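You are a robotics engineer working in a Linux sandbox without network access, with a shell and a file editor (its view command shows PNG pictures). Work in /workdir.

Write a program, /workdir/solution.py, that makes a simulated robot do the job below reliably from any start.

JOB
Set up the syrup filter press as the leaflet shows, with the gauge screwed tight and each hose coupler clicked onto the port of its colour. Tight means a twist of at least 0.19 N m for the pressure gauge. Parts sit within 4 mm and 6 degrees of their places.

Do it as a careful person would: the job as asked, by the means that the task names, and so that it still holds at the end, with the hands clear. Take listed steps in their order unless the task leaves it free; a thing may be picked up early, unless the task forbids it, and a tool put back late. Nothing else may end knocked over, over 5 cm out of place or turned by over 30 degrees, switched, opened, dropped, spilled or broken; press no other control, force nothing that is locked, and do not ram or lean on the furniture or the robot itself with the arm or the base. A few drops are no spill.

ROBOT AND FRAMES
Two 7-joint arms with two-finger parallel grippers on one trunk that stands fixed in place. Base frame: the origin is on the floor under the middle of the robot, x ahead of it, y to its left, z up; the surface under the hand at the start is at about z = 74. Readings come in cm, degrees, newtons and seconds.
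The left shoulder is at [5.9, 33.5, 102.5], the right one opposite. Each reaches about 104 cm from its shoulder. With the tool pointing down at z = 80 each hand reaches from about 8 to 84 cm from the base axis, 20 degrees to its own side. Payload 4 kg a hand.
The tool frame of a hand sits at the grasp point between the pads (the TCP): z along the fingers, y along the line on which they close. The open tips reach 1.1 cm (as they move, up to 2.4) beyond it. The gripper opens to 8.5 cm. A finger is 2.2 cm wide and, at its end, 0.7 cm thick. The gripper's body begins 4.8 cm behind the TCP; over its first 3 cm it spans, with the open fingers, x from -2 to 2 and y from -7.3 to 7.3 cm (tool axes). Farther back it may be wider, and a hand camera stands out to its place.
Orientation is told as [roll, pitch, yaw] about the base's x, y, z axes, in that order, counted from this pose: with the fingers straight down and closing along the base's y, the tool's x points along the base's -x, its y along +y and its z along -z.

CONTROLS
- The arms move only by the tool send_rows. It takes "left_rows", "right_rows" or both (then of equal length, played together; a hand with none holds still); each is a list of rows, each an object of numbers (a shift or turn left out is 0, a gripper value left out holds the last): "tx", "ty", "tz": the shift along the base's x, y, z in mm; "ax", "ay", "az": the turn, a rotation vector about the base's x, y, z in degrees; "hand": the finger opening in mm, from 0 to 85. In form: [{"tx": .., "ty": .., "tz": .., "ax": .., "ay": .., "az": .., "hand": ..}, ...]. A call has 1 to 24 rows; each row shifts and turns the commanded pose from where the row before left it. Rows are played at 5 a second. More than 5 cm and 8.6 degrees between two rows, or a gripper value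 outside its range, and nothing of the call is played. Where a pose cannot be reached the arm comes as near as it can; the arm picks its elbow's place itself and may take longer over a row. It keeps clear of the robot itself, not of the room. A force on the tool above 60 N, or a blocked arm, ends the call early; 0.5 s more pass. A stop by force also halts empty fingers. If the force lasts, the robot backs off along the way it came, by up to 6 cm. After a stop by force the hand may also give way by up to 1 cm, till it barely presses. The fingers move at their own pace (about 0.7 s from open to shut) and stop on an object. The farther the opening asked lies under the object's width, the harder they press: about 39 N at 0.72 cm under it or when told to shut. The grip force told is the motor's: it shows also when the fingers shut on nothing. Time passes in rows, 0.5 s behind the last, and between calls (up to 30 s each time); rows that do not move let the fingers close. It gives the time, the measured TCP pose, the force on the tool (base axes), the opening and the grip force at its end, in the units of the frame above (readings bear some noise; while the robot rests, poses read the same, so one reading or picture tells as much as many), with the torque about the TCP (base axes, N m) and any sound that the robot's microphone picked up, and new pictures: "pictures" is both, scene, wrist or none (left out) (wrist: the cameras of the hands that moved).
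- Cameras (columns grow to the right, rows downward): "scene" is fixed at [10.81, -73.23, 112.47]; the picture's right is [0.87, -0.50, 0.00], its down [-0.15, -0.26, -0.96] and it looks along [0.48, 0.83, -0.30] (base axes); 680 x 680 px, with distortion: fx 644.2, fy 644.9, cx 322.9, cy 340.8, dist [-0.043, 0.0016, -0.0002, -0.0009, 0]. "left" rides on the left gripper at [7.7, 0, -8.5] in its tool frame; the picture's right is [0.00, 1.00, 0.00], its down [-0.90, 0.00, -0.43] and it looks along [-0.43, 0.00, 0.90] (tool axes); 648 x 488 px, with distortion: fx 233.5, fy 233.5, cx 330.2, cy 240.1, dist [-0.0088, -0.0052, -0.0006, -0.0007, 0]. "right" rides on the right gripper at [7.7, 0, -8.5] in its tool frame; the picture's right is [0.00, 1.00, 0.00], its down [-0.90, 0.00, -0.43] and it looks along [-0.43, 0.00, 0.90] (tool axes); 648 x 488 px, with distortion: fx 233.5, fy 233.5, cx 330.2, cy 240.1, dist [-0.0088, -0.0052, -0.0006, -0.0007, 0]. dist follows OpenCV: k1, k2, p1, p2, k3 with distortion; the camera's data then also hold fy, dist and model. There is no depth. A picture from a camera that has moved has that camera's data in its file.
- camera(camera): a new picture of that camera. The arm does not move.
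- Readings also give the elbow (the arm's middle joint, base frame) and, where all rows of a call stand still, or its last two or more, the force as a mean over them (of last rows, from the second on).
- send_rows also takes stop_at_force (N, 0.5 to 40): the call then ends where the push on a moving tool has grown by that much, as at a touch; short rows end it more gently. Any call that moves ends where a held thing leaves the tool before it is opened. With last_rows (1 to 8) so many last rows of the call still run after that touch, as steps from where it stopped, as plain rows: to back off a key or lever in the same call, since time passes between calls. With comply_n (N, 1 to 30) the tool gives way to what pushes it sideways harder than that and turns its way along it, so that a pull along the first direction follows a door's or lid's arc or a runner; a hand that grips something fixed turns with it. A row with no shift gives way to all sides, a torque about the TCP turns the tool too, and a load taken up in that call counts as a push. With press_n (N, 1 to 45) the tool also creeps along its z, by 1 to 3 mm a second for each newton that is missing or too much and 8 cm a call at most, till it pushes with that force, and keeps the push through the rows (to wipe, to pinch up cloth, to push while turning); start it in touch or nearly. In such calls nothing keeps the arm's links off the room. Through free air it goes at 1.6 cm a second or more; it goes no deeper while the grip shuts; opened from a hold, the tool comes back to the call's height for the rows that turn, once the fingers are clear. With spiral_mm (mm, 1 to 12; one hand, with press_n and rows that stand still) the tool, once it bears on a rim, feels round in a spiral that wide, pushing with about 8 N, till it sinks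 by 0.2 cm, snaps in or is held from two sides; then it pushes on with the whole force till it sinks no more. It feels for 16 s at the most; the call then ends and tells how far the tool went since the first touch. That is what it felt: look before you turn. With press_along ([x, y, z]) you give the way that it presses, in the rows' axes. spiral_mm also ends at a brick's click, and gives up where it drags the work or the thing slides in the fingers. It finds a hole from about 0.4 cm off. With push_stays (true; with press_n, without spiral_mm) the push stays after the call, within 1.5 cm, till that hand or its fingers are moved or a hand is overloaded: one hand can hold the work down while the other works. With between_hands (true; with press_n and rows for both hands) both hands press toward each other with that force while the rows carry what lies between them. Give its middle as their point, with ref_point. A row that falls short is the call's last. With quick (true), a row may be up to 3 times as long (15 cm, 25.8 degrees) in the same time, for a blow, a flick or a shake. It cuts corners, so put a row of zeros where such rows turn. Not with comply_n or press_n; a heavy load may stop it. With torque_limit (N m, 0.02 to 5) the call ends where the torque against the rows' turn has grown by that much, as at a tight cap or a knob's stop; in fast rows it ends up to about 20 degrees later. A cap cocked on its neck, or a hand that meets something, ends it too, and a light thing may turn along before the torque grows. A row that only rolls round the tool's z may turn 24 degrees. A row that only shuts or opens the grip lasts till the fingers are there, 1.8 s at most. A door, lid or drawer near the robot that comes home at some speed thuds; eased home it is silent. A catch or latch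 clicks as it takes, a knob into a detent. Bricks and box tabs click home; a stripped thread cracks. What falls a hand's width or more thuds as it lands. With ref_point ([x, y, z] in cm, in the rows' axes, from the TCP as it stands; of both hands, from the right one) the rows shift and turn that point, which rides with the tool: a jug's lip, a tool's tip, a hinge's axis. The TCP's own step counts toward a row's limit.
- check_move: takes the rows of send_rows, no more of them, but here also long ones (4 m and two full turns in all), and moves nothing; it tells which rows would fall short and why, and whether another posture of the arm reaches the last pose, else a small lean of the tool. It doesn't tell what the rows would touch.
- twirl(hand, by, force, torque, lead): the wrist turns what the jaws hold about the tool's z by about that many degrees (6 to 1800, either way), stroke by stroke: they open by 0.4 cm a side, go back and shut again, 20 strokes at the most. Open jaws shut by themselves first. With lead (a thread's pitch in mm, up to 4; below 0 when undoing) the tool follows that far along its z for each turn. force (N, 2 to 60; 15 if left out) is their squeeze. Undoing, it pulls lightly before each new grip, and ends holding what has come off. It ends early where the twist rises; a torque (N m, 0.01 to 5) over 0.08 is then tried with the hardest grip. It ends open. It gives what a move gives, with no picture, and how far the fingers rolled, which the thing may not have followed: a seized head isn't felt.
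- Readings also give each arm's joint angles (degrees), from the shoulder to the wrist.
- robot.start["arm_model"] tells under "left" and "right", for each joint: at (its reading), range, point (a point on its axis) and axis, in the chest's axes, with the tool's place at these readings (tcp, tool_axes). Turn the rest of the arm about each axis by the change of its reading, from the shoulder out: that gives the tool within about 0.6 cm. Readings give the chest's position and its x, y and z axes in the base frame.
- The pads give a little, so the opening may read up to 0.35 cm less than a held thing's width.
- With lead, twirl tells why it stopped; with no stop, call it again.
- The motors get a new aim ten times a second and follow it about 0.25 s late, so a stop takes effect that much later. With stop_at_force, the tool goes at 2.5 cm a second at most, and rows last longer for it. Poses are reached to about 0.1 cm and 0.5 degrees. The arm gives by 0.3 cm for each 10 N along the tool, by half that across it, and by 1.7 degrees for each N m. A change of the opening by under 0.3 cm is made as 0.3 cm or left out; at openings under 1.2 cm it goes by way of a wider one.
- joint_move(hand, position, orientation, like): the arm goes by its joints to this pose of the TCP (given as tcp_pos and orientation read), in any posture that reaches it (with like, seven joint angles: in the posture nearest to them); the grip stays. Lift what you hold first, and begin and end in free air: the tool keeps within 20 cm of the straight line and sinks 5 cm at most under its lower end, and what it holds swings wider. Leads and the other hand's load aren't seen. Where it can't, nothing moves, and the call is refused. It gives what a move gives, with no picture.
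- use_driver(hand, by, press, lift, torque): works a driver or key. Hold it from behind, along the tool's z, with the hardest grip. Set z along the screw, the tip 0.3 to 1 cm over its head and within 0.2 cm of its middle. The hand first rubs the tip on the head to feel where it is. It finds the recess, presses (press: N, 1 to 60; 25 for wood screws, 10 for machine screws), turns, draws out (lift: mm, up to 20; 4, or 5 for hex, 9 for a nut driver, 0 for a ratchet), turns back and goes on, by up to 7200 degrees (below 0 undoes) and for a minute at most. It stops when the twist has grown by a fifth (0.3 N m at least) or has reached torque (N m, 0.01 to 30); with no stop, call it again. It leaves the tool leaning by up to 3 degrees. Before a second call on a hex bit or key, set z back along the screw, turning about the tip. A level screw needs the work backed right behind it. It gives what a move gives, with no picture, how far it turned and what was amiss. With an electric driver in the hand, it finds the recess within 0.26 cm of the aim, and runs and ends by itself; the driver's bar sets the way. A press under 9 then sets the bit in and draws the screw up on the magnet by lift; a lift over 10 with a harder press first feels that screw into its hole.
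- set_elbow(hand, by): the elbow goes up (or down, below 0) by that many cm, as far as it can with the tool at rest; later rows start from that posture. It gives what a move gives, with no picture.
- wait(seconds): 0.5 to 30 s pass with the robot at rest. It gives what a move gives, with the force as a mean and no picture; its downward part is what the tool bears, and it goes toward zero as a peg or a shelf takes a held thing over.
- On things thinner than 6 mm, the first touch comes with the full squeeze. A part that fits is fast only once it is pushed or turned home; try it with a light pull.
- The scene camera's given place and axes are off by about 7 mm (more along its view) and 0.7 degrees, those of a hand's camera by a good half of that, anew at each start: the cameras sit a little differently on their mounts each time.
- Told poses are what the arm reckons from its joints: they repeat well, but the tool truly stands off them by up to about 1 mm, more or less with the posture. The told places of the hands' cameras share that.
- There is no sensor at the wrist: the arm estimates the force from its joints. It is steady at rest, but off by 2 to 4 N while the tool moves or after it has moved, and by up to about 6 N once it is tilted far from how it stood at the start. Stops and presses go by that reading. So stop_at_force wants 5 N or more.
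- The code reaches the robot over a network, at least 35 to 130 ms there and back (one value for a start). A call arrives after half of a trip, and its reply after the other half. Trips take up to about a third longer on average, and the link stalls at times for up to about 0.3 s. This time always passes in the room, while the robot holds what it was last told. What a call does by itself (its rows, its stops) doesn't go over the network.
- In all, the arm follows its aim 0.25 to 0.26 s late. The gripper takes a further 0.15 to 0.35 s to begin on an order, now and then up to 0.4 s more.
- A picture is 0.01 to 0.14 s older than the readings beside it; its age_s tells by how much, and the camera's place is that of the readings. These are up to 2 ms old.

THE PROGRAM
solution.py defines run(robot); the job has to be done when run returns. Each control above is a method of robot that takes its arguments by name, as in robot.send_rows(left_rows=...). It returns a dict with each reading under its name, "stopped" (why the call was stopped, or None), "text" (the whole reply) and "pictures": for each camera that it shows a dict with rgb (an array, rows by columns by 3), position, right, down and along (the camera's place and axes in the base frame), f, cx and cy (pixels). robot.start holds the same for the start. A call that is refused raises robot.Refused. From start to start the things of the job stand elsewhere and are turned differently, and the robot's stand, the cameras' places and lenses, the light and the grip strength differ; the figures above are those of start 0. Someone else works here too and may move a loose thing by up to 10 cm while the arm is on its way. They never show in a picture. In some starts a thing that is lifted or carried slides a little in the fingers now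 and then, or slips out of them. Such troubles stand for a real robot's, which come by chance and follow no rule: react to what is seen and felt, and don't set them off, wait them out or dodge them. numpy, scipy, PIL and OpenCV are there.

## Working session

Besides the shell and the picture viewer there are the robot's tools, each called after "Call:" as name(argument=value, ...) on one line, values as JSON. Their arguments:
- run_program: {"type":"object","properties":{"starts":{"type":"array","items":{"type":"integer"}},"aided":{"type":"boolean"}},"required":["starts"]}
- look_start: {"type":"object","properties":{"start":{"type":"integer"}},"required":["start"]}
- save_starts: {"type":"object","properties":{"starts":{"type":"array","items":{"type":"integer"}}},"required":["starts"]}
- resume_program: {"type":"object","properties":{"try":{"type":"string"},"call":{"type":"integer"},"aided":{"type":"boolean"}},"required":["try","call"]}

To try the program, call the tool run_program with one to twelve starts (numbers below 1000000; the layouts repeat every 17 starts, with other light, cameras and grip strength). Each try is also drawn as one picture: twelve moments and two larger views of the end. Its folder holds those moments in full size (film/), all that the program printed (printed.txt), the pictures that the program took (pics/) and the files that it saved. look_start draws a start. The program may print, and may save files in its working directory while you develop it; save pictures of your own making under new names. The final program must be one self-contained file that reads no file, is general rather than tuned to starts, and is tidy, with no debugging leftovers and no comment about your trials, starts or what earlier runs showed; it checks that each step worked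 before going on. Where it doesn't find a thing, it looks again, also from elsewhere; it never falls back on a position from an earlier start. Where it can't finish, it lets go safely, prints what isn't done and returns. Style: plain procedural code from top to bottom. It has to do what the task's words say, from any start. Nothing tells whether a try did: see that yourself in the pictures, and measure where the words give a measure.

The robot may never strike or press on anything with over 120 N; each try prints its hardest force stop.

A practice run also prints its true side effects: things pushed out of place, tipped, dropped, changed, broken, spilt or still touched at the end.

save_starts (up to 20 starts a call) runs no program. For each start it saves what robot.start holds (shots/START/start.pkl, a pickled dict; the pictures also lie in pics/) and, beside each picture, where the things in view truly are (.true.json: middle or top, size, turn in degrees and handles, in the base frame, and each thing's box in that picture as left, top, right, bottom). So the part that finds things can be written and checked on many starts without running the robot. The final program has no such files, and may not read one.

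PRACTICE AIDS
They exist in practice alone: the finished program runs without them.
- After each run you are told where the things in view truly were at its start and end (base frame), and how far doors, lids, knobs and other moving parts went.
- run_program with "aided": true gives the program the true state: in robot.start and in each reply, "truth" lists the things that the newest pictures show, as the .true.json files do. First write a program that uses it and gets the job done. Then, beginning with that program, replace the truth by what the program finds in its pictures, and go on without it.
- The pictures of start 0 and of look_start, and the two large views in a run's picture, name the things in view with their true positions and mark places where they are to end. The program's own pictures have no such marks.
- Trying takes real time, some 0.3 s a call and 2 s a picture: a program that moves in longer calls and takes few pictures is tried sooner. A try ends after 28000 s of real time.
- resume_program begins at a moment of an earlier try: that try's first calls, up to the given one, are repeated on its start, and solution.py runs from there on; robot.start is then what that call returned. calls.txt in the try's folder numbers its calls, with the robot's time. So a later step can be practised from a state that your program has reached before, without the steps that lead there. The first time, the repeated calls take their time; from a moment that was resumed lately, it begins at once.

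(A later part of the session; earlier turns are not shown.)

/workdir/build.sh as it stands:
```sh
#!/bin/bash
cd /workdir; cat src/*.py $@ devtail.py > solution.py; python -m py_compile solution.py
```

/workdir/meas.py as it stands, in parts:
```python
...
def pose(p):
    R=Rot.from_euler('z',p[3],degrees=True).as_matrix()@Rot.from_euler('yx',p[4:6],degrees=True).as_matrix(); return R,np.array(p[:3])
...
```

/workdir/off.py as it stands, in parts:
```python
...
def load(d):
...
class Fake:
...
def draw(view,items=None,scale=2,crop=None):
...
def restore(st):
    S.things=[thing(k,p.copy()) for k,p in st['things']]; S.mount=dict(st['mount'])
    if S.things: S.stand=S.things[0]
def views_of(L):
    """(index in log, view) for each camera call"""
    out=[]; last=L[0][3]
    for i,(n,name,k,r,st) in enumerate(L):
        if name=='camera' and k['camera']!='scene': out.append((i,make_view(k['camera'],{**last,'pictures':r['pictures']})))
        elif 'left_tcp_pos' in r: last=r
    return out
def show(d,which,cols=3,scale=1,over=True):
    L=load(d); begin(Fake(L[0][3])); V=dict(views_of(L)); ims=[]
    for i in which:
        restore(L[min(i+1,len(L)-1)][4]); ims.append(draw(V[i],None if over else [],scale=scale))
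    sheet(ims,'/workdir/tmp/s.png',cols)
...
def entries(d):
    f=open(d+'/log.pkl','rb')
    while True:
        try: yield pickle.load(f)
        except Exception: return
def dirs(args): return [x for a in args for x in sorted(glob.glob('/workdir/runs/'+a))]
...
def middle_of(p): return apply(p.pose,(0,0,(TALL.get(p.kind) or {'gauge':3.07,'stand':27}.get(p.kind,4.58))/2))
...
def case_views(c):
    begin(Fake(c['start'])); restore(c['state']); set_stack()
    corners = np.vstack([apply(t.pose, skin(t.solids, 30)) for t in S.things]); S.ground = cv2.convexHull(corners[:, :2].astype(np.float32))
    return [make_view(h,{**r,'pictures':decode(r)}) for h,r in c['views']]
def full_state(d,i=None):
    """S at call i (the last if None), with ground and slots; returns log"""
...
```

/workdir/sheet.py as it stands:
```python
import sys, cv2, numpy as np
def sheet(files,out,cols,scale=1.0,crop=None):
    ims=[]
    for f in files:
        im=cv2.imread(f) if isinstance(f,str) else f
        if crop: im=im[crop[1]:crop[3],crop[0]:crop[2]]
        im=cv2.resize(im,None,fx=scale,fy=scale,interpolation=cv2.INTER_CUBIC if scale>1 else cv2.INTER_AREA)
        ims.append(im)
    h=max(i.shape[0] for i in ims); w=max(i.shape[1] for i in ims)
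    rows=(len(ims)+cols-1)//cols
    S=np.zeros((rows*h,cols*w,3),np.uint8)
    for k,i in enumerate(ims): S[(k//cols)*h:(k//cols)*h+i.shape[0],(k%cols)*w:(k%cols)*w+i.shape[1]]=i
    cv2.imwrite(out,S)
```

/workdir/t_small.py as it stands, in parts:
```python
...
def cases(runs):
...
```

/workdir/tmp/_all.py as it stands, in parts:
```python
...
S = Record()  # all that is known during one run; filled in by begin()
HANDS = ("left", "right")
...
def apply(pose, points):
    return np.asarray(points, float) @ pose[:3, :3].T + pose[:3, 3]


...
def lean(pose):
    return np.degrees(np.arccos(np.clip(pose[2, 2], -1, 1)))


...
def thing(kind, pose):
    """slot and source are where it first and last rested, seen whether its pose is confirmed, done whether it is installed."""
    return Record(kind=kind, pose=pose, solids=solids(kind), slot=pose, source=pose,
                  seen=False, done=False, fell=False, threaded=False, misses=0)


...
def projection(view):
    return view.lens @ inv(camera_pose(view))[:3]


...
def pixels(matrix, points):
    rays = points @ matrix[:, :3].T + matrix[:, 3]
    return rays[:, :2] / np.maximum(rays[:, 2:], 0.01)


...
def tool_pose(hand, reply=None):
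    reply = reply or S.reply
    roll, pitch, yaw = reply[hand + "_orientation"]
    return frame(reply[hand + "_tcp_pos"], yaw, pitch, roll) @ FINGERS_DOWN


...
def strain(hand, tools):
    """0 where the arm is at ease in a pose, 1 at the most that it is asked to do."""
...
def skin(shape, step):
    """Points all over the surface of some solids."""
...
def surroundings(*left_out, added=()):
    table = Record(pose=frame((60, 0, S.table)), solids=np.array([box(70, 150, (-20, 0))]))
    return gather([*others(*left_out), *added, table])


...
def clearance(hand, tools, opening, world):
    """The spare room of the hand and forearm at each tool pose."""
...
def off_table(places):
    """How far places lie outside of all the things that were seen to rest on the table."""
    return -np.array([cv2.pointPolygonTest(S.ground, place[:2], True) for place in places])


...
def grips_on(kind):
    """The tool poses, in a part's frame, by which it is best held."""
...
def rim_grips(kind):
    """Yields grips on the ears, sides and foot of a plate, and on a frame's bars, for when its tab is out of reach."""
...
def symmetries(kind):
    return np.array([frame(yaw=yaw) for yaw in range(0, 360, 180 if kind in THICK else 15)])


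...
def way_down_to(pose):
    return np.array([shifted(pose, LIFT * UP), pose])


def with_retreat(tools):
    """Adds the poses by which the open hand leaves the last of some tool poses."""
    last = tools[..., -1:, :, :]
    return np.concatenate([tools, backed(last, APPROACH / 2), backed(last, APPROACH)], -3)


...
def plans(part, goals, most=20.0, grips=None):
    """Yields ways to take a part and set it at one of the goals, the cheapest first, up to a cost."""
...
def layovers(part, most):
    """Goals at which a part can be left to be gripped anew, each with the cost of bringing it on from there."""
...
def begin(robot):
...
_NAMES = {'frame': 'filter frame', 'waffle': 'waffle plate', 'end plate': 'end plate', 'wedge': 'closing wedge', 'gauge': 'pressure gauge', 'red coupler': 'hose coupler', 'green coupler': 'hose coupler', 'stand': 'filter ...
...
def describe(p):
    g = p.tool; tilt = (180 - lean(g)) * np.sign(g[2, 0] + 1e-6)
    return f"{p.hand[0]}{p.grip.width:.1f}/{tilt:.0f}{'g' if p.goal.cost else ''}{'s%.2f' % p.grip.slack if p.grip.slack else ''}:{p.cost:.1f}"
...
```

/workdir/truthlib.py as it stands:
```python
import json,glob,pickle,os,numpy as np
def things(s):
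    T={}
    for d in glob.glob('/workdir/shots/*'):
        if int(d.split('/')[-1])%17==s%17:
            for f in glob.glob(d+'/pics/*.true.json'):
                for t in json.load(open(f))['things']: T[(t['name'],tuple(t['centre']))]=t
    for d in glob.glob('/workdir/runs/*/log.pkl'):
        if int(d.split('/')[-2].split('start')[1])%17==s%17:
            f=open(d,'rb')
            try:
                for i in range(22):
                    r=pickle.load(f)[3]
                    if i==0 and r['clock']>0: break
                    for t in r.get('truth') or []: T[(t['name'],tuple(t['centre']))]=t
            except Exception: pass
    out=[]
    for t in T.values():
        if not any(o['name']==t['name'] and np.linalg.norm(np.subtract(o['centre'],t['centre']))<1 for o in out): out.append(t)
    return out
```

```bash
cd /workdir && ./build.sh; for r in runs/027_*; do echo $r; ./pr $(basename $r) 'DROPPED|AGAIN|MOVED|Not done|NOTE|left the tool|cpu' 110 | uniq -c | head -14; done
```

```text
runs/027_start79
      1 AGAIN waffle
      1 DROPPED frame 8 14 [39.4, 24.89, 108.03]
      1 AGAIN frame
      1 DROPPED end plate 4 15 [29.9, 1.95, 102.98]
      6 AGAIN end plate
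      1 Not done: end plate, wedge, red coupler, green coupler, gauge
      1 cpu 349 wall 1692
runs/027_start85
      1 DROPPED frame 10 14 [55.0, 4.51, 103.07]
      1 AGAIN frame
      1 DROPPED waffle 6 19 [56.59, -14.29, 103.12]
      1 AGAIN waffle
      1 DROPPED frame 4 16 [44.35, 4.18, 106.17]
      5 AGAIN frame
      1 Not done: frame, end plate, wedge, red coupler, green coupler, gauge
      1 cpu 284 wall 1441
runs/027_start86
      1 DROPPED frame 5 13 [50.98, 28.7, 108.13]
      1 AGAIN frame
      1 DROPPED waffle 15 20 [48.22, 2.65, 102.99]
      1 Not done: waffle, frame, waffle, frame, end plate, wedge, red coupler, green coupler, gauge
      1 cpu 127 wall 684
runs/027_start87
      1 DROPPED end plate 10 13 [61.63, 10.76, 108.0]
      2 AGAIN end plate
      1 DROPPED red coupler 2 14 [46.09, -34.7, 96.14]
      1 AGAIN red coupler
      1 DROPPED green coupler 3 17 [33.57, -21.92, 94.15]
      1 AGAIN green coupler
      1 cpu 117 wall 1191
runs/027_start88
      1 DROPPED waffle 8 22 [54.41, -18.41, 98.55]
     11 AGAIN waffle
      1 Not done: waffle, frame, end plate, wedge, red coupler, green coupler, gauge
      1 cpu 266 wall 1259
runs/027_start89
      1 AGAIN frame
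      1 DROPPED waffle 2 14 [61.24, -3.85, 106.36]
      1 Not done: waffle, frame, waffle, frame, end plate, wedge, red coupler, green coupler, gauge
      1 cpu 82 wall 444
runs/027_start90
      1 DROPPED red coupler 3 8 [38.4, 5.59, 91.32]
      2 AGAIN red coupler
      1 DROPPED green coupler 5 10 [48.83, -26.96, 84.69]
      3 AGAIN green coupler
      1 AGAIN gauge
      1 DROPPED gauge 15 21 [45.22, 3.46, 109.03]
      1 Not done: gauge
      1 cpu 204 wall 1545
runs/027_start91
      1 AGAIN red coupler
      1 DROPPED red coupler 2 6 [48.44, 26.53, 93.76]
     10 AGAIN red coupler
      1 Not done: red coupler, green coupler, gauge
      1 cpu 260 wall 1459
runs/027_start92
      1 AGAIN frame
      1 DROPPED frame 7 22 [61.28, 26.41, 103.4]
      2 AGAIN frame
      1 DROPPED waffle 10 21 [71.96, -11.07, 102.16]
     11 AGAIN waffle
      1 Not done: waffle, frame, end plate, wedge, red coupler, green coupler, gauge
      1 cpu 265 wall 1377
runs/027_start93
      1 DROPPED frame 2 17 [46.32, 36.1, 96.35]
      1 AGAIN frame
      1 NOTE swung? 59.3129532485012 0.4875030016457033 59.3129532485012 0.4875030016457033
      1 DROPPED gauge 5 14 [38.76, 36.1, 96.77]
      1 Not done: gauge
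      1 cpu 165 wall 1260
runs/027_start94
      1 DROPPED red coupler 3 13 [49.03, -8.81, 94.31]
      2 AGAIN red coupler
      1 DROPPED gauge 5 14 [45.42, 29.48, 109.05]
      4 AGAIN gauge
      1 cpu 177 wall 1470
runs/027_start95
      1 DROPPED frame 9 22 [46.44, 11.37, 102.63]
      3 AGAIN frame
      1 DROPPED waffle 4 15 [47.94, -25.7, 103.02]
     11 AGAIN waffle
      1 Not done: waffle, frame, end plate, wedge, red coupler, green coupler, gauge
      1 cpu 481 wall 2076
```

```bash
cd /workdir && ./pr 027_start86 . 175 | sed -n '/DROPPED waffle/,$p' | grep -v '^   #.*send_\|mounts\|set_e' | head -24; echo; ./pr 027_start88 . 200 | sed -n '/DROPPED waffle/,$p' | grep -E -v 'mounts|set_e|camera|send_ .  \[' | sed 's/ T \[[^]]*\]//' | head -40
```

```text
DROPPED waffle 15 20 [48.22, 2.65, 102.99]
   #124 camera right
   #128 camera right
   #133 camera right
guess waffle [  56.19    2.14   80.64    1.13  -26.66 -170.36] edge 0.29 col 0.93 err [ 7.39  1.84 -1.86] true yaw -81.0 tilt 0
   #136 camera right
   #139 camera right
located waffle [ 50.3  -35.98  89.05  10.3  -12.51 -98.  ] edge 0.33 col 0.71 err [-4.6  -7.68  7.75] true yaw -86.0 tilt 0
   #142 camera right
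guess waffle [  56.72    1.82   80.31   -5.87  -33.12 -171.64] edge 0.21 col 0.72 err [ 7.92  1.52 -2.19] true yaw -81.0 tilt 0
   #146 camera right
   #152 camera right
located waffle [  68.99   22.69   93.74  -93.61 -116.29  121.55] edge 0.5 col 1.0 err [21.39 15.49 11.24] true yaw -80.0 tilt 0
guess waffle [  68.99   22.69   93.74  -93.61 -116.29  121.55] edge 0.21 col 1.0 err [21.39 15.49 11.24] true yaw -80.0 tilt 0
   #159 camera left
   #163 camera left
located waffle [ 48.82   0.37  82.61  -0.23  -0.06 -80.87] edge 0.67 col 1.0 err [0.02 0.07 0.11] true yaw -81.0 tilt 0
   #167 camera left
guess waffle [  48.85    3.75   81.9    16.39  -86.84 -121.27] edge 0.3 col 1.0 err [ 0.05  3.45 -0.6 ] true yaw -81.0 tilt 0
   #170 camera left
   #174 camera left
located waffle [ 49.04   1.25  81.76   7.42 -79.08 -91.84] edge 0.25 col 0.92 err [ 0.24  0.95 -0.74] true yaw -81.0 tilt 0
   #180 camera right
guess waffle [  48.86   -3.4    80.07 -153.9   -33.02  103.95] edge 0.3 col 1.0 err [ 0.06 -3.7  -2.43] true yaw -81.0 tilt 0

DROPPED waffle 8 22 [54.41, -18.41, 98.55]
guess waffle [ 54.28 -14.67  75.71 -80.95  26.95  73.74] edge 0.67 col 1.0 err [ 0.08 -0.17  0.21] true yaw -94.0 tilt 83
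located waffle [  54.28  -14.67   75.64  -79.19   26.46 -105.74] edge 0.65 col 1.0 err [ 0.08 -0.17  0.14] true yaw -94.0 tilt 83
AGAIN waffle
guess waffle [  54.32  -14.66   75.69  -80.85   26.6  -106.36] edge 0.65 col 1.0 err [ 0.12 -0.16  0.19] true yaw -94.0 tilt 83
located waffle [ 54.26 -14.6   75.57 -79.94  26.66  73.67] edge 0.7 col 1.0 err [ 0.06 -0.1   0.07] true yaw -94.0 tilt 83
AGAIN waffle
guess waffle [ 54.32 -14.63  75.68 -80.97  26.53  73.7 ] edge 0.66 col 1.0 err [ 0.12 -0.13  0.18] true yaw -94.0 tilt 83
located waffle [ 54.29 -14.59  75.54 -80.08  26.7   73.7 ] edge 0.69 col 1.0 err [ 0.09 -0.09  0.04] true yaw -94.0 tilt 83
AGAIN waffle
guess waffle [  54.32  -14.64   75.67  -80.88   26.58 -106.28] edge 0.66 col 1.0 err [ 0.12 -0.14  0.17] true yaw -94.0 tilt 83
located waffle [ 54.28 -14.6   75.56 -80.04  26.78  73.62] edge 0.69 col 1.0 err [ 0.08 -0.1   0.06] true yaw -94.0 tilt 83
AGAIN waffle
guess waffle [ 54.31 -14.65  75.7  -80.9   26.57  73.8 ] edge 0.66 col 1.0 err [ 0.11 -0.15  0.2 ] true yaw -94.0 tilt 83
located waffle [ 54.26 -14.6   75.58 -80.1   26.67  73.56] edge 0.68 col 1.0 err [ 0.06 -0.1   0.08] true yaw -94.0 tilt 83
AGAIN waffle
guess waffle [  54.32  -14.64   75.64  -80.86   26.7  -106.51] edge 0.65 col 0.97 err [ 0.12 -0.14  0.14] true yaw -94.0 tilt 83
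located waffle [  54.29  -14.6    75.53  -79.91   26.59 -106.12] edge 0.69 col 1.0 err [ 0.09 -0.1   0.03] true yaw -94.0 tilt 83
AGAIN waffle
guess waffle [ 54.32 -14.64  75.69 -81.12  26.61  73.97] edge 0.65 col 1.0 err [ 0.12 -0.14  0.19] true yaw -94.0 tilt 83
located waffle [ 54.27 -14.61  75.55 -80.18  26.77  73.6 ] edge 0.7 col 1.0 err [ 0.07 -0.11  0.05] true yaw -94.0 tilt 83
AGAIN waffle
guess waffle [ 54.33 -14.66  75.69 -80.95  26.66  73.56] edge 0.65 col 1.0 err [ 0.13 -0.16  0.19] true yaw -94.0 tilt 83
located waffle [  54.27  -14.61   75.57  -80.17   26.85 -106.7 ] edge 0.7 col 1.0 err [ 0.07 -0.11  0.07] true yaw -94.0 tilt 83
AGAIN waffle
guess waffle [ 54.31 -14.66  75.7  -80.9   26.53  73.87] edge 0.66 col 1.0 err [ 0.11 -0.16  0.2 ] true yaw -94.0 tilt 83
located waffle [ 54.28 -14.6   75.57 -80.01  26.57  73.84] edge 0.7 col 1.0 err [ 0.08 -0.1   0.07] true yaw -94.0 tilt 83
AGAIN waffle
guess waffle [ 54.29 -14.64  75.65 -81.01  26.56  73.9 ] edge 0.64 col 1.0 err [ 0.09 -0.14  0.15] true yaw -94.0 tilt 83
located waffle [ 54.28 -14.59  75.54 -80.11  26.67  73.58] edge 0.69 col 1.0 err [ 0.08 -0.09  0.04] true yaw -94.0 tilt 83
AGAIN waffle
guess waffle [ 54.31 -14.64  75.69 -80.95  26.68  73.5 ] edge 0.66 col 1.0 err [ 0.11 -0.14  0.19] true yaw -94.0 tilt 83
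located waffle [  54.28  -14.59   75.56  -79.99   26.73 -106.36] edge 0.69 col 1.0 err [ 0.08 -0.09  0.06] true yaw -94.0 tilt 83
AGAIN waffle
Not done: waffle, frame, end plate, wedge, red coupler, green coupler, gauge
cpu 266 wall 1259
                                                                                                                                                                                                        
```

```bash
cd /workdir && for s in 92:waffle 91:red 93:gauge; do ./pr 027_start${s%:*} . 200 | sed -n "/DROPPED ${s#*:}/,\$p" | grep -E -v 'mounts|set_e|camera|send_ .  \[' | sed 's/ T \[[^]]*\]//; s/  */ /g' | head -16; echo; done; ./py - <<'E'
from off import *
ims=[]
for s in (86,88,92,91,93):
    d=f'027_start{s}'; L=load(d); begin(Fake(L[0][3])); V=views_of(L)
    tgt={86:(48.8,0.3,82),88:(54.2,-14.5,75.5),92:(74.4,-16,75),91:(57.1,16.9,75.1),93:(30.7,44.2,76.1)}[s]
    restore(L[-1][4])
    i,v=min(V[-12:],key=lambda iv:norm(pixels(projection(iv[1]),np.array([tgt]))[0]-(324,200))/20+norm(iv[1].told[:3,3]-tgt))
    ims.append(draw(v,[],scale=2,crop=(tgt,230))); print(s,i)
sheet(ims,'tmp/s.png',3)
E
```

```text
DROPPED waffle 10 21 [71.96, -11.07, 102.16]
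guess waffle [ 74.41 -16. 75.2 80.93 -35.97 -113.24] edge 0.75 col 1.0 err [0.01 0. 0.2 ] true yaw -114.0 tilt 86
located waffle [ 74.4 -16.02 75.09 79.43 -35.3 66.28] edge 0.72 col 0.89 err [-0. -0.02 0.09] true yaw -114.0 tilt 86
AGAIN waffle
guess waffle [ 74.44 -15.98 75.28 80.22 -35.76 65.73] edge 0.75 col 1.0 err [0.04 0.02 0.28] true yaw -114.0 tilt 86
located waffle [ 74.44 -16.05 75.15 79.23 -35.63 65.63] edge 0.68 col 0.9 err [ 0.04 -0.05 0.15] true yaw -114.0 tilt 86
AGAIN waffle
guess waffle [ 74.45 -15.96 75.28 80.23 -35.7 66.04] edge 0.74 col 1.0 err [0.05 0.04 0.28] true yaw -114.0 tilt 86
located waffle [ 74.42 -16.04 75.11 79.35 -35.61 65.74] edge 0.68 col 0.89 err [ 0.02 -0.04 0.11] true yaw -114.0 tilt 86
AGAIN waffle
guess waffle [ 74.44 -16.01 75.22 80.46 -35.92 66.05] edge 0.74 col 1.0 err [ 0.04 -0.01 0.22] true yaw -114.0 tilt 86
located waffle [ 74.41 -16.03 75.12 79.28 -35.46 66.04] edge 0.69 col 0.88 err [ 0.01 -0.03 0.12] true yaw -114.0 tilt 86
AGAIN waffle
guess waffle [ 74.44 -15.99 75.3 80.52 -35.87 65.86] edge 0.75 col 1.0 err [0.04 0.01 0.3 ] true yaw -114.0 tilt 86
located waffle [ 74.43 -16.03 75.13 79.34 -35.54 65.95] edge 0.68 col 0.89 err [ 0.03 -0.03 0.13] true yaw -114.0 tilt 86
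AGAIN waffle

DROPPED red coupler 2 6 [48.44, 26.53, 93.76]
found red coupler [ 57.07 16.8 75.15 77.62 45.56 -59.59] edge 0.48 col 1.0 err [-0.03 -0.1 0.05] true yaw 32.0 tilt 91
track red coupler [ 57.07 16.81 75.15 77.69 45.44 -59.67] edge 0.54 col 1.0 err [-0.03 -0.09 0.05] true yaw 32.0 tilt 91
AGAIN red coupler
PLAN red coupler l2.3/-119gs0.58:6.6
track red coupler [ 57.12 16.77 75.15 77.27 46.15 -59.15] edge 0.54 col 1.0 err [ 0.02 -0.13 0.05] true yaw 32.0 tilt 91
 #270 583.4 send_ l {'stop_at_force': 10} [55.54, 19.47, 77.64] [1.5, -29.1, -59.7] F [-0.7, 1.2, -0.6] w 3.24 stopped in row 11: the force on the tool changed by as much as w
found red coupler [ 57.09 16.81 75.15 76.94 46.69 -58.75] edge 0.37 col 1.0 err [-0.01 -0.09 0.05] true yaw 32.0 tilt 91
track red coupler [ 57.05 16.85 75.15 77.51 45.75 -59.45] edge 0.44 col 0.94 err [-0.05 -0.05 0.05] true yaw 32.0 tilt 91
AGAIN red coupler
PLAN red coupler l2.3/125gs0.24:5.4
track red coupler [ 57.03 16.82 75.15 77.33 46.05 -59.23] edge 0.66 col 1.0 err [-0.07 -0.08 0.05] true yaw 32.0 tilt 91
 #291 644.0 send_ l {'stop_at_force': 10} [55.44, 19.76, 77.45] [-0.5, 34.4, 120.3] F [-0.1, 0.3, -1.0] w 3.16 stopped in row 13: the force on the tool changed by as much as w
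found red coupler [ 57.05 16.78 75.15 79.04 43.04 -61.43] edge 0.45 col 1.0 err [-0.05 -0.12 0.05] true yaw 32.0 tilt 91
track red coupler [ 57.08 16.82 75.15 78.35 44.29 -60.52] edge 0.47 col 0.88 err [-0.02 -0.08 0.05] true yaw 32.0 tilt 91
AGAIN red coupler

DROPPED gauge 5 14 [38.76, 36.1, 96.77]
guess gauge [ 30.62 44.27 75.92 -53.19 -68.38 -5.26] edge 0.43 col 0.71 err [-0.08 0.07 -0.18] true yaw -123.0 tilt 91
located gauge [ 30.66 44.25 76.06 -55.17 -70.41 -11.18] edge 0.37 col 0.02 err [-0.04 0.05 -0.04] true yaw -123.0 tilt 91
guess gauge [ 46.68 27.43 76.08 48.82 -0.58 157.99] edge 0.29 col 1.0 err [ 15.98 -16.77 -0.02] true yaw -123.0 tilt 91
located gauge [ 59.95 31.2 83.87 -64.07 -35.97 27.24] edge 0.75 col 0.71 err [ 29.25 -13. 7.77] true yaw -123.0 tilt 91
guess gauge [ 59.95 31.2 83.87 -64.07 -35.97 27.24] edge 0.0 col 0.8 err [ 29.25 -13. 7.77] true yaw -123.0 tilt 91
located gauge [ 50.9 21.35 79.73 1.45 96.07 152.08] edge 0.34 col 0.99 err [ 20.2 -22.85 3.63] true yaw -123.0 tilt 91
guess gauge [ 41.69 25.18 86.99 -135.59 16.18 -70.13] edge 0.23 col 1.0 err [ 10.99 -19.02 10.89] true yaw -123.0 tilt 91
located gauge [ 53.32 22.62 76.09 5.08 67.39 160.87] edge 0.54 col 0.05 err [ 22.62 -21.58 -0.01] true yaw -123.0 tilt 91
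guess gauge [ 53.32 22.62 76.09 5.08 67.39 160.87] edge 0.11 col 0.02 err [ 22.62 -21.58 -0.01] true yaw -123.0 tilt 91
located gauge [ 44.02 25.58 87.12 -139.96 0.47 105.57] edge 0.0 col 0.71 err [ 13.32 -18.62 11.02] true yaw -123.0 tilt 91
guess gauge [ 36.57 15.36 77.68 -5.97 -91.77 143.41] edge 0.41 col 0.01 err [ 5.87 -28.84 1.58] true yaw -123.0 tilt 91
located gauge [ 30.27 45.33 75.97 72.45 -0.45 103.43] edge 0.47 col 0.12 err [-0.43 1.13 -0.13] true yaw -123.0 tilt 91
guess gauge [ 52.77 9.09 83.56 -0.12 52.05 151.61] edge 0.4 col 0.64 err [ 22.07 -35.11 7.46] true yaw -123.0 tilt 91
located gauge [ 50.32 17.88 81.31 -1.42 112.19 179.03] edge 0.46 col 1.0 err [ 19.62 -26.32 5.21] true yaw -123.0 tilt 91
guess gauge [ 36.06 17.74 76.91 0.36 -84.35 152.76] edge 0.33 col 0.27 err [ 5.36 -26.46 0.81] true yaw -123.0 tilt 91

86 212
88 311
92 424
91 415
93 436
```

View /workdir/tmp/s.png

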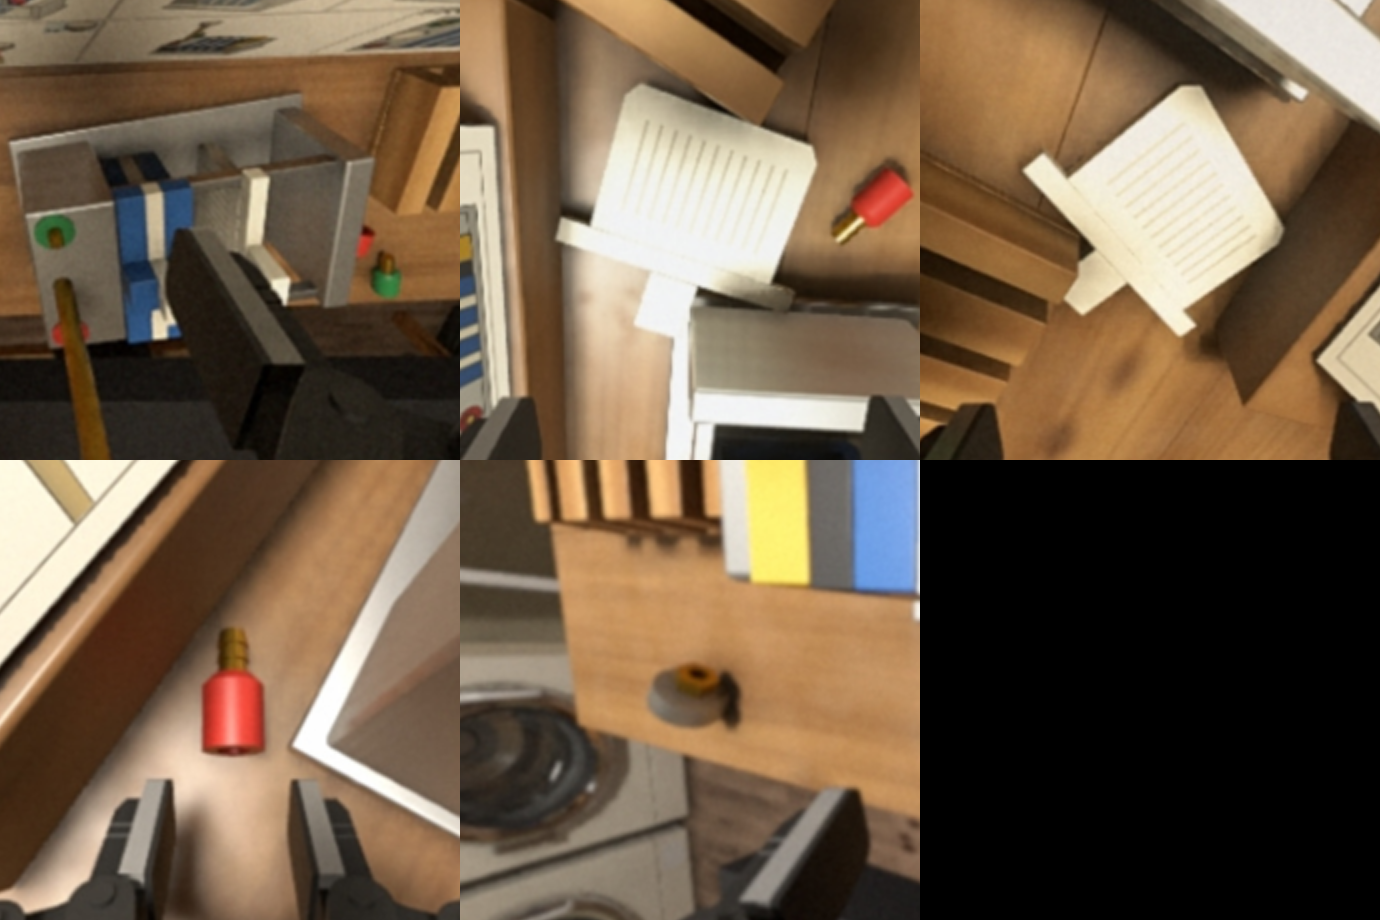

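```bash
cd /workdir && cat > t_pocket.py <<'E'
from off import *
for d,kind in (('027_start88','waffle'),('027_start92','waffle')):
    L=full_state(d,len(load(d))-1); p=[t for t in S.things if t.kind==kind and lean(t.pose)>20][0]
    world=surroundings(p); grips=[*grips_on(kind),*rim_grips(kind)]; res=[]
    for hand in HANDS:
        for g in grips:
            keys=with_retreat(way_down_to(p.pose)@symmetries(kind)[:,None]@g.tool)
            for k in keys:
                st=strain(hand,k).max()
                if st<1: res.append((min(clearance(hand,k[1:2],g.width,world)[0],clearance(hand,k[1:],g.opening,world).min()),hand,g.width,st,g.cost,k[1,:3,3].round(1),(180-lean(k[1])).round()))
    res.sort(key=lambda r:-r[0])
    for r in res[:6]: print(d,*[round(x,2) if isinstance(x,float) else x for x in r])
    t0=time.time(); G=layovers(p,3.8); print(len(G),[(g.way[-1][:3,3].round(),round(lean(g.way[-1])),round(g.cost,1)) for g in G][:10],time.time()-t0)
    pl=next(plans(p,G,grips=grips),None); print(describe(pl) if pl else None)
E
./py t_pocket.py
```

```text
027_start88 -0.77 left 3.0 0.0 1.56 [56.6 -7.7 77.5] 24.0
027_start88 -0.77 left 3.0 0.0 1.42 [56.6 -7.7 77.5] 24.0
027_start88 -0.77 right 3.0 0.67 1.56 [56.6 -7.7 77.5] 24.0
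027_start88 -0.77 right 3.0 0.52 1.42 [56.6 -7.7 77.5] 24.0
027_start88 -0.79 left 3.0 0.0 1.85 [56.5 -7.9 77. ] 14.0
027_start88 -0.79 left 3.0 0.0 1.68 [56.5 -7.9 77. ] 14.0
24 [(array([ 50., -35.,  75.]), 0, np.float64(0.9)), (array([ 54., -37.,  80.]), 78, np.float64(1.7)), (array([ 45., -32.,  80.]), 77, np.float64(2.8)), (array([ 61., -35.,  75.]), 90, np.float64(11.7)), (array([ 62., -38.,  75.]), 90, np.float64(11.6)), (array([ 64., -40.,  75.]), 90, np.float64(11.5)), (array([ 67., -41.,  75.]), 90, np.float64(11.5)), (array([ 70., -40.,  75.]), 90, np.float64(11.5)), (array([ 72., -38.,  75.]), 90, np.float64(11.5)), (array([ 73., -35.,  75.]), 90, np.float64(11.5))] 10.26046347618103
None
027_start92 -0.21 right 1.3 0.17 2.58 [ 67.  -15.   77.5] 10.0
027_start92 -0.24 right 1.3 0.16 2.15 [ 67.  -15.1  77. ] 10.0
027_start92 -0.28 right 1.3 0.42 2.33 [ 67.4 -15.2  77.3] 3.0
027_start92 -0.38 right 1.3 0.0 2.22 [ 66.7 -14.9  77. ] 20.0
027_start92 -0.38 right 1.3 0.0 2.34 [ 66.2 -14.7  77. ] 40.0
027_start92 -0.43 right 1.3 0.06 2.35 [ 66.1 -14.6  76.8] 50.0
28 [(array([ 64., -31.,  75.]), 0, np.float64(2.3)), (array([ 70., -31.,  80.]), 78, np.float64(2.0)), (array([ 59., -30.,  80.]), 77, np.float64(11.4)), (array([ 74., -30.,  75.]), 90, np.float64(11.6)), (array([ 75., -32.,  75.]), 90, np.float64(11.6)), (array([ 77., -35.,  75.]), 90, np.float64(11.5)), (array([ 80., -35.,  75.]), 90, np.float64(11.5)), (array([ 82., -35.,  75.]), 90, np.float64(1.9)), (array([ 84., -32.,  75.]), 90, np.float64(11.5)), (array([ 85., -30.,  75.]), 90, np.float64(11.6))] 7.482836961746216
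None
```

```bash
cd /workdir && ls *.py | tr '\n' ' '; cat t_locate.py; grep -l drops.pkl *.py; cat mkdrops.py 2>/dev/null
```

```text
devlib.py devtail.py dist.py edit.py geo.py m1.py m2.py m3.py meas.py mkdrops.py mkstate.py off.py sheet.py slides.py solution.py t_cal.py t_detect.py t_drift.py t_fallen.py t_flat.py t_flip.py t_gauge.py t_held.py t_locate.py t_map.py t_nook.py t_pick.py t_plan.py t_pocket.py t_rack.py t_route.py t_small.py t_survey.py t_watch.py truthlib.py import off
from off import *
C=pickle.load(open('tmp/drops.pkl','rb')); ims=[]; found={}
N=int(sys.argv[1]); pick=[int(a) for a in sys.argv[2:]]
for i,c in enumerate(C):
    if (pick and i not in pick) or (not pick and c['true'] and c['true']['centre'][2]<70): continue
    V=case_views(c); t0=time.process_time()
    if norm(V[0].told[:3,3]-V[1].told[:3,3])<10: del V[1]
    V=V[:N]; p=thing(c['kind'],c['pose']); p.source=c['source']
    f=locate(p,V); T=c['true']; found[i]=f.pose
    seeds=likely_places(p.kind,V,6)
    print(i,c['kind'],*(['err',norm(middle_of(f)-T['centre']).round(2),'tilt',lean(f.pose).round(),T['tilt'],'seed',norm(seeds-T['centre'],axis=1).argmin(),norm(seeds-T['centre'],axis=1).min().round(1)] if T and len(seeds) else [middle_of(f),lean(f.pose).round()]),'score',pose_scores(f.kind,f.pose[None],V,0.5).round(),'edge',edge_share(f,V).round(2),'t',round(time.process_time()-t0),flush=True)
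    if pick:
        for g in sorted(S.fits,key=lambda f:-f.likeness*f.score**2)[:6]: print('      ',middle_of(g).round(1),lean(g.pose).round(),round(g.likeness),g.score.round(2))
    im=draw(V[1],[f],scale=1 if f.kind in THICK else 3,crop=(middle_of(f),100)).copy(); cv2.putText(im,f"{i}",(4,16),0,0.55,(255,0,255),2); ims.append(im)
sheet(ims,'tmp/s.png',7)
if not pick: pickle.dump(found,open('tmp/found.pkl','wb'))
mkdrops.py
t_fallen.py
t_locate.py
"""collects the views after each practice drop"""
from off import *
from off import _NAMES
import re
out=[]
for d in dirs(sys.argv[1:]):
    txt=open(d+'/printed.txt').read().split('\n'); n=0; cases=[]
    for l in txt:
        m=re.match(r'\s+#(\d+)',l)
        if m: n=int(m[1])
        if l.startswith('LOST'):
            m=re.match(r'LOST (.*?) (\[\[.*?\]\]) (\[\[.*\]\])',l); cases.append(dict(run=d.split('/')[-1],kind=m[1],pose=np.array(eval(m[2])),source=np.array(eval(m[3])),a=n,views=[],truth=[]))
        if l.startswith('VIEWED'): cases[-1]['b']=n
    for n,name,k,r,st in entries(d):
        if n==0: start={**r,'pictures':{}}
        if 'left_tcp_pos' in r: last=r
        for c in cases:
            if c['a']<n<=c['b'] and name=='camera':
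                c['views'].append((k['camera'],{**last,'pictures':r['pictures']})); c['state']=st; c['start']=start; c['truth']+=r['truth']
    for c in cases:
        begin(Fake(c['start'])); restore(c['state'])
        ts=[t for t in c['truth'] if t['name']==_NAMES[c['kind']]]
        known=[middle_of(t) for t in S.things if _NAMES.get(t.kind)==_NAMES[c['kind']]]
        ts=[t for t in ts if all(norm(k-t['centre'])>1.5 for k in known)]
        c['true']=ts[0] if ts else None; del c['truth']
        print(len(out),c['run'],c['kind'],'from',middle_of(thing(c['kind'],c['pose'])).round(),c['true'] and (c['true']['centre'],c['true']['yaw'],c['true']['tilt']))
        out.append(c)
pickle.dump(out,open('tmp/drops.pkl','wb'))
```

```bash
cd /workdir && cat > mkdrops2.py <<'E'
"""collects the views after each drop or slip of some runs, up to the next grasp"""
from off import *
from off import _NAMES
import re
out=[]
for d in dirs(sys.argv[1:]):
    txt=open(d+'/printed.txt').read().split('\n'); n=0; cases=[]; kind=None
    for l in txt:
        m=re.match(r'\s+#(\d+)',l)
        if m: n=int(m[1])
        m=re.match(r'PLAN (.*) [lr]\d',l)
        if m:
            kind=m[1]
            if cases and 'b' not in cases[-1]: cases[-1]['b']=n
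        if l.startswith('AGAIN') and cases and 'b' not in cases[-1]: cases[-1]['b']=n
        if l.startswith('DROPPED') or 'left the tool' in l: cases.append(dict(run=d.split('/')[-1],kind=kind,a=n,views=[],truth=[],natural='left' in l))
    if not cases: continue
    hist={}
    for n,name,k,r,st in entries(d):
        if n==0: start={**r,'pictures':{}}
        if 'left_tcp_pos' in r: last={**r,'pictures':{}}
        hist[n]=(name,k,st,last)
        for c in cases:
            if c['a']<n<=c.get('b',1e9) and name=='camera' and k['camera']!='scene' and len(c['views'])<12:
                if not c['views']: c['state']=st; c['start']=start
                c['views'].append((k['camera'],{**last,'pictures':r['pictures']})); c['truth']+=r.get('truth',[])
    first=[h[2] for h in hist.values() if len(h[2]['things'])>12][0]
    for c in cases:
        if not c['views'] or not c['truth']: continue
        begin(Fake(c['start'])); restore(first); c['ground']=S.ground=cv2.convexHull(np.vstack([apply(t.pose, skin(t.solids, 30)) for t in S.things])[:,:2].astype(np.float32))
        restore(c['state']); known=[middle_of(t) for t in S.things if _NAMES.get(t.kind)==_NAMES[c['kind']]]
        def mine(st): return max([p for k,p in st['things'] if k==c['kind']],key=lambda p:min([norm(middle_of(thing(c['kind'],p))-k) for k in known]+[99]))
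        shut=max(n for n,h in hist.items() if n<c['a']-1 and h[0]=='send_rows' and any(h[1].get(x+'_rows',[{}])[0].get('hand')==0 for x in HANDS))
        c['source']=mine(hist[shut][2]); hand='left' if 'left_rows' in hist[shut][1] else 'right'
        c['pose']=tool_pose(hand,hist[c['a']][3])@inv(tool_pose(hand,hist[shut][3]))@c['source']
        ts=[t for t in c['truth'] if t['name']==_NAMES[c['kind']] and all(norm(k-t['centre'])>1.5 for k in known)]
        c['true']=ts[-1] if ts else None; del c['truth']; m=middle_of(thing(c['kind'],c['pose']))
        print(len(out),c['run'],'N' if c['natural'] else '-',c['kind'],'from',m.round(),'dx',round(m[0]-S.stand.pose[0,3]),'in',-off_table(m[None]).round()[0],c['true'] and ((c['true']['centre']-m).round(),c['true']['tilt']))
        out.append(c)
pickle.dump(out,open('tmp/drops2.pkl','wb'))
E
./py mkdrops2.py '01[6-9]*' '02*' | grep -v ' N .*\[-\?0\. \+-\?0\.' ; ./py - <<'E'
from off import *
for i,c in enumerate(pickle.load(open('tmp/drops.pkl','rb'))):
    case_views({**c,'views':[]}); m=middle_of(thing(c['kind'],c['pose']))
    print(i,c['run'],c['kind'],'from',m.round(),'dx',round(m[0]-S.stand.pose[0,3]),'in',-off_table(m[None]).round()[0],c['true'] and ((c['true']['centre']-m).round(),c['true']['tilt']))
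E
```

```text
0 016_start11 N gauge from [ 41.  16. 102.] dx 1 in 14.0 (array([-13.,  -4., -20.]), 90)
1 017_start18 - gauge from [39. 35. 83.] dx -9 in 2.0 (array([-5., -4., -8.]), 180)
2 017_start18 - red coupler from [ 41. -17.  88.] dx -7 in 6.0 (array([  4.,  -1., -13.]), 90)
3 017_start18 - frame from [60. 43. 97.] dx 12 in 6.0 (array([ -1.,  -4., -13.]), 29)
4 017_start18 - waffle from [50. -5. 96.] dx 2 in 14.0 (array([-17.,   1., -22.]), 90)
5 017_start19 - gauge from [ 51.  12. 105.] dx 0 in 15.0 (array([-38.,   1., -98.]), 180)
6 017_start19 - red coupler from [ 42. -24.  94.] dx -9 in 9.0 None
7 017_start19 - frame from [49. 40. 99.] dx -2 in 7.0 (array([  0.,   0., -18.]), 0)
8 017_start19 - wedge from [ 43. -34.  97.] dx -8 in 7.0 (array([  2.,  -1., -15.]), 0)
9 017_start20 - gauge from [ 36. -14.  98.] dx -12 in 1.0 (array([  3.,   1., -22.]), 91)
10 017_start20 - green coupler from [ 37. -27.  98.] dx -11 in 2.0 (array([ -1., -17., -23.]), 90)
11 017_start20 - end plate from [ 66.  43. 108.] dx 18 in 2.0 (array([-14.,   1., -33.]), 90)
12 017_start20 - wedge from [ 48. -11.  95.] dx -1 in 13.0 (array([  3.,  -1., -15.]), 74)
13 017_start23 - gauge from [ 38. -14. 105.] dx -9 in 2.0 (array([ -12.,   -1., -103.]), 180)
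14 017_start23 - end plate from [ 41.  25. 109.] dx -6 in 4.0 (array([ -21.,    6., -108.]), 90)
15 017_start23 - wedge from [ 52. -23.  92.] dx 5 in 11.0 (array([-0., -1., -6.]), 0)
16 017_start24 - gauge from [58. 12. 89.] dx -12 in 2.0 (array([  2.,   2., -13.]), 152)
17 017_start24 - red coupler from [58. 11. 88.] dx -11 in 3.0 (array([ -9.,  98., -87.]), 91)
18 017_start24 - end plate from [66. 45. 91.] dx -4 in 3.0 (array([ -1.,   0., -10.]), 0)
19 017_start24 - wedge from [ 64. -32. 103.] dx -5 in 7.0 (array([ -1.,  -1., -17.]), 12)
20 017_start25 - gauge from [35. 25. 91.] dx -9 in 5.0 (array([ -3.,  -7., -16.]), 180)
21 017_start25 N red coupler from [ 33. -14.  95.] dx -11 in 3.0 (array([  5.,   5., -20.]), 90)
22 017_start25 - red coupler from [ 33. -14.  95.] dx -11 in 3.0 (array([  5.,   5., -20.]), 90)
23 017_start25 - frame from [45. 24. 96.] dx 1 in 15.0 (array([  0.,   5., -15.]), 28)
24 017_start25 - waffle from [ 48. -25.  91.] dx 4 in 8.0 (array([  3.,   0., -10.]), 0)
25 017_start26 - red coupler from [ 29. -20. 102.] dx -11 in 2.0 (array([ -2.,  12., -27.]), 91)
26 017_start26 - frame from [48. 51. 90.] dx 8 in 8.0 (array([ -0.,  -0., -10.]), 0)
27 017_start26 - waffle from [ 46. -22.  91.] dx 6 in 8.0 (array([ 3.,  0., -9.]), 0)
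28 017_start27 N waffle from [ 86.  50. 104.] dx 44 in -19.0 (array([-39., -75., -23.]), 0)
29 017_start28 - green coupler from [ 26. -22.  89.] dx -15 in 2.0 (array([ -2.,  -8., -14.]), 90)
30 017_start28 N end plate from [ 95. -31. 140.] dx 54 in -25.0 (array([-49.,  76., -59.]), 0)
31 017_start28 - wedge from [ 40. -21.  92.] dx 0 in 15.0 (array([  1.,   8., -13.]), 123)
32 017_start30 - gauge from [38.  7. 91.] dx -10 in 5.0 (array([ -1.,   2., -16.]), 0)
33 017_start30 - red coupler from [ 50. -40.  92.] dx 2 in 1.0 (array([  4.,  -1., -17.]), 90)
34 017_start30 - end plate from [57. 46. 96.] dx 9 in 3.0 (array([  0.,  -0., -15.]), 0)
35 017_start30 - waffle from [ 41. -10.  99.] dx -8 in 9.0 (array([  1.,  -8., -16.]), 51)
36 018_start31 N red coupler from [63. 38. 80.] dx 12 in 2.0 (array([ 0., -0., -5.]), 90)
37 018_start32 N waffle from [ 38. -17. 102.] dx -9 in 4.0 (array([-25.,  -2., -22.]), 148)
0 017_start17 gauge from [ 48.  14. 105.] dx -7 in 9.0 None
1 017_start17 red coupler from [43.  5. 93.] dx -12 in 1.0 None
2 017_start17 end plate from [46. 44. 95.] dx -9 in 3.0 None
3 017_start17 wedge from [ 57. -16.  93.] dx 2 in 13.0 None
4 017_start18 gauge from [39. 35. 83.] dx -9 in -6.0 (array([-5., -4., -8.]), 180)
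5 017_start18 red coupler from [ 41. -17.  88.] dx -7 in 5.0 (array([  4.,  -1., -12.]), 90)
6 017_start18 frame from [60. 43. 97.] dx 12 in 6.0 (array([ -1.,  -4., -13.]), 29)
7 017_start18 waffle from [50. -5. 96.] dx 2 in 13.0 (array([-17.,   1., -22.]), 90)
8 017_start19 gauge from [ 51.  12. 105.] dx 0 in 15.0 (array([-38.,   1., -98.]), 180)
9 017_start19 red coupler from [ 42. -24.  94.] dx -9 in 9.0 None
10 017_start19 frame from [49. 40. 99.] dx -2 in 7.0 (array([  0.,   0., -18.]), 0)
11 017_start19 wedge from [ 43. -34.  97.] dx -8 in 3.0 (array([  2.,  -1., -15.]), 0)
12 017_start20 gauge from [ 36. -14.  98.] dx -12 in -1.0 (array([  3.,   1., -22.]), 91)
13 017_start20 green coupler from [ 37. -27.  98.] dx -11 in -3.0 (array([ -1., -17., -23.]), 90)
14 017_start20 end plate from [ 66.  43. 108.] dx 18 in 2.0 (array([-14.,   1., -33.]), 90)
15 017_start20 wedge from [ 48. -11.  95.] dx -1 in 8.0 (array([  3.,  -1., -15.]), 74)
16 017_start23 gauge from [ 38. -14. 105.] dx -9 in -1.0 (array([ -12.,   -1., -103.]), 180)
17 017_start23 end plate from [ 41.  25. 109.] dx -6 in 4.0 (array([ -21.,    6., -108.]), 90)
18 017_start23 wedge from [ 52. -23.  92.] dx 5 in 12.0 (array([-0., -1., -6.]), 0)
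19 017_start24 gauge from [58. 12. 89.] dx -12 in 2.0 (array([  2.,   2., -13.]), 152)
20 017_start24 red coupler from [58. 11. 88.] dx -11 in 1.0 (array([ -9.,  98., -87.]), 91)
21 017_start24 end plate from [66. 45. 91.] dx -4 in 3.0 (array([ -1.,   0., -10.]), 0)
22 017_start24 wedge from [ 64. -32. 103.] dx -5 in 7.0 (array([ -1.,  -1., -17.]), 12)
23 017_start25 gauge from [35. 25. 91.] dx -9 in 1.0 (array([ -3.,  -7., -16.]), 180)
24 017_start25 red coupler from [ 33. -14.  95.] dx -11 in -2.0 (array([  5.,   5., -20.]), 90)
25 017_start25 frame from [45. 24. 96.] dx 1 in 11.0 (array([  0.,   5., -15.]), 28)
26 017_start25 waffle from [ 48. -25.  91.] dx 4 in 7.0 (array([  3.,   0., -10.]), 0)
27 017_start26 red coupler from [ 29. -20. 102.] dx -11 in -2.0 (array([ -2.,  12., -27.]), 91)
28 017_start26 frame from [48. 51. 90.] dx 8 in 8.0 (array([ -0.,  -0., -10.]), 0)
29 017_start26 waffle from [ 46. -22.  91.] dx 6 in 8.0 (array([  3.,   0., -10.]), 0)
30 017_start28 green coupler from [ 26. -22.  89.] dx -15 in -5.0 (array([ -2.,  -8., -14.]), 90)
31 017_start28 end plate from [46. 44. 87.] dx 6 in 3.0 (array([-0.,  0., -6.]), 0)
32 017_start28 wedge from [ 40. -21.  92.] dx 0 in 9.0 (array([  1.,   8., -13.]), 123)
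33 017_start30 gauge from [38.  7. 91.] dx -10 in 1.0 (array([ -1.,   2., -16.]), 0)
34 017_start30 red coupler from [ 50. -40.  92.] dx 2 in -9.0 (array([  4.,  -1., -17.]), 90)
35 017_start30 end plate from [57. 46. 96.] dx 9 in 3.0 (array([  0.,  -0., -15.]), 0)
36 017_start30 waffle from [ 41. -10.  99.] dx -8 in 7.0 (array([  1.,  -8., -16.]), 51)Traceback (most recent call last):
  File "/workdir/mkdrops2.py", line 33, in <module>
    shut=max(n for n,h in hist.items() if n<c['a']-1 and h[0]=='send_rows' and any(h[1].get(x+'_rows',[{}])[0].get('hand')==0 for x in HANDS))
ValueError: max() iterable argument is empty
```

```bash
cd /workdir && cat t_nook.py; ./pr 027_start91 . 200 | sed -n "/DROPPED red/,\$p" | grep -E 'PLAN|stop_at|w 0.0|w [12]\.' | sed 's/ T \[[^]]*\]//; s/  */ /g' | cut -c1-140 | sed -n 5,26p; ./py - <<'E'
from off import *
show('027_start91',[269,290],cols=2)
E
```

```text
from off import *
for s in map(int,sys.argv[1:]):
    truth_world(s)
    S.ground=cv2.convexHull(np.vstack([apply(t.pose, skin(t.solids, 30)) for t in S.things])[:,:2].astype(np.float32))
    for k in STACK:
        part=[t for t in others(*S.stack) if t.kind==k][0]; part.pose=seat_of(part); S.stack.append(part)
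    part=max([t for t in S.things if t.kind in COUPLERS],key=lambda t:t.pose[0,3]); t0=time.time()
    G=layovers(part,1.8); print(s,'direct',cheapest(part,goals_for(part),20),'plain',cheapest(part,G,20),len(G),round(time.time()-t0))
    P=list(pinches(part)); print('   ',[(round(g.width,1),round(float(g.cost),1),round(float(g.slack),2),round(float(apply(g.tool,(0,0,2))[2]),1)) for g in P])
    print('   ',[describe(p) for p in islice(plans(part,G,grips=P),2)],round(time.time()-t0))
PLAN red coupler l2.3/-119gs0.58:6.6
 #270 583.4 send_ l {'stop_at_force': 10} [55.54, 19.47, 77.64] [1.5, -29.1, -59.7] F [-0.7, 1.2, -0.6] w 3.24 stopped in row 11: the force 
PLAN red coupler l2.3/125gs0.24:5.4
 #291 644.0 send_ l {'stop_at_force': 10} [55.44, 19.76, 77.45] [-0.5, 34.4, 120.3] F [-0.1, 0.3, -1.0] w 3.16 stopped in row 13: the force 
PLAN red coupler l2.3/133gs0.55:6.9
 #327 737.5 send_ l {'stop_at_force': 10} [55.73, 19.57, 77.66] [5.1, 43.0, 124.2] F [0.0, 0.3, -1.1] w 3.16 stopped in row 10: the force on
PLAN red coupler l2.3/129gs0.55:6.6
 #350 788.2 send_ l {'stop_at_force': 10} [55.78, 19.78, 76.89] [2.8, 39.3, 122.3] F [0.0, 1.6, -1.0] w 3.16 stopped in row 12: the force on
PLAN red coupler l2.3/130gs0.46:6.4
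 #370 834.8 send_ l {'stop_at_force': 10} [55.42, 19.59, 77.46] [9.4, 39.3, 127.1] F [-2.1, 2.0, -0.6] w 3.16 stopped in row 11: the force o
PLAN red coupler l2.3/125gs0.37:5.9
 #395 894.1 send_ l {'stop_at_force': 10} [55.28, 19.67, 77.49] [-0.1, 34.5, 120.9] F [-1.6, 2.2, -0.8] w 3.2 stopped in row 11: the force o
PLAN red coupler l2.3/130gs0.49:6.1
 #416 945.2 send_ l {'stop_at_force': 10} [55.57, 19.85, 77.32] [4.0, 39.4, 123.4] F [-0.7, 1.3, -0.6] w 3.2 stopped in row 11: the force on
PLAN red coupler l2.3/126gs0.27:5.6
 #437 995.9 send_ l {'stop_at_force': 10} [55.56, 19.77, 77.4] [1.1, 36.6, 121.3] F [-2.0, 0.2, 0.2] w 3.24 stopped in row 11: the force on 
PLAN red coupler l2.3/129gs0.30:5.8
 #462 1056.4 send_ l {'stop_at_force': 10} [55.31, 19.85, 77.31] [0.8, 38.4, 120.8] F [-1.6, 2.4, 0.1] w 3.16 stopped in row 11: the force o
```

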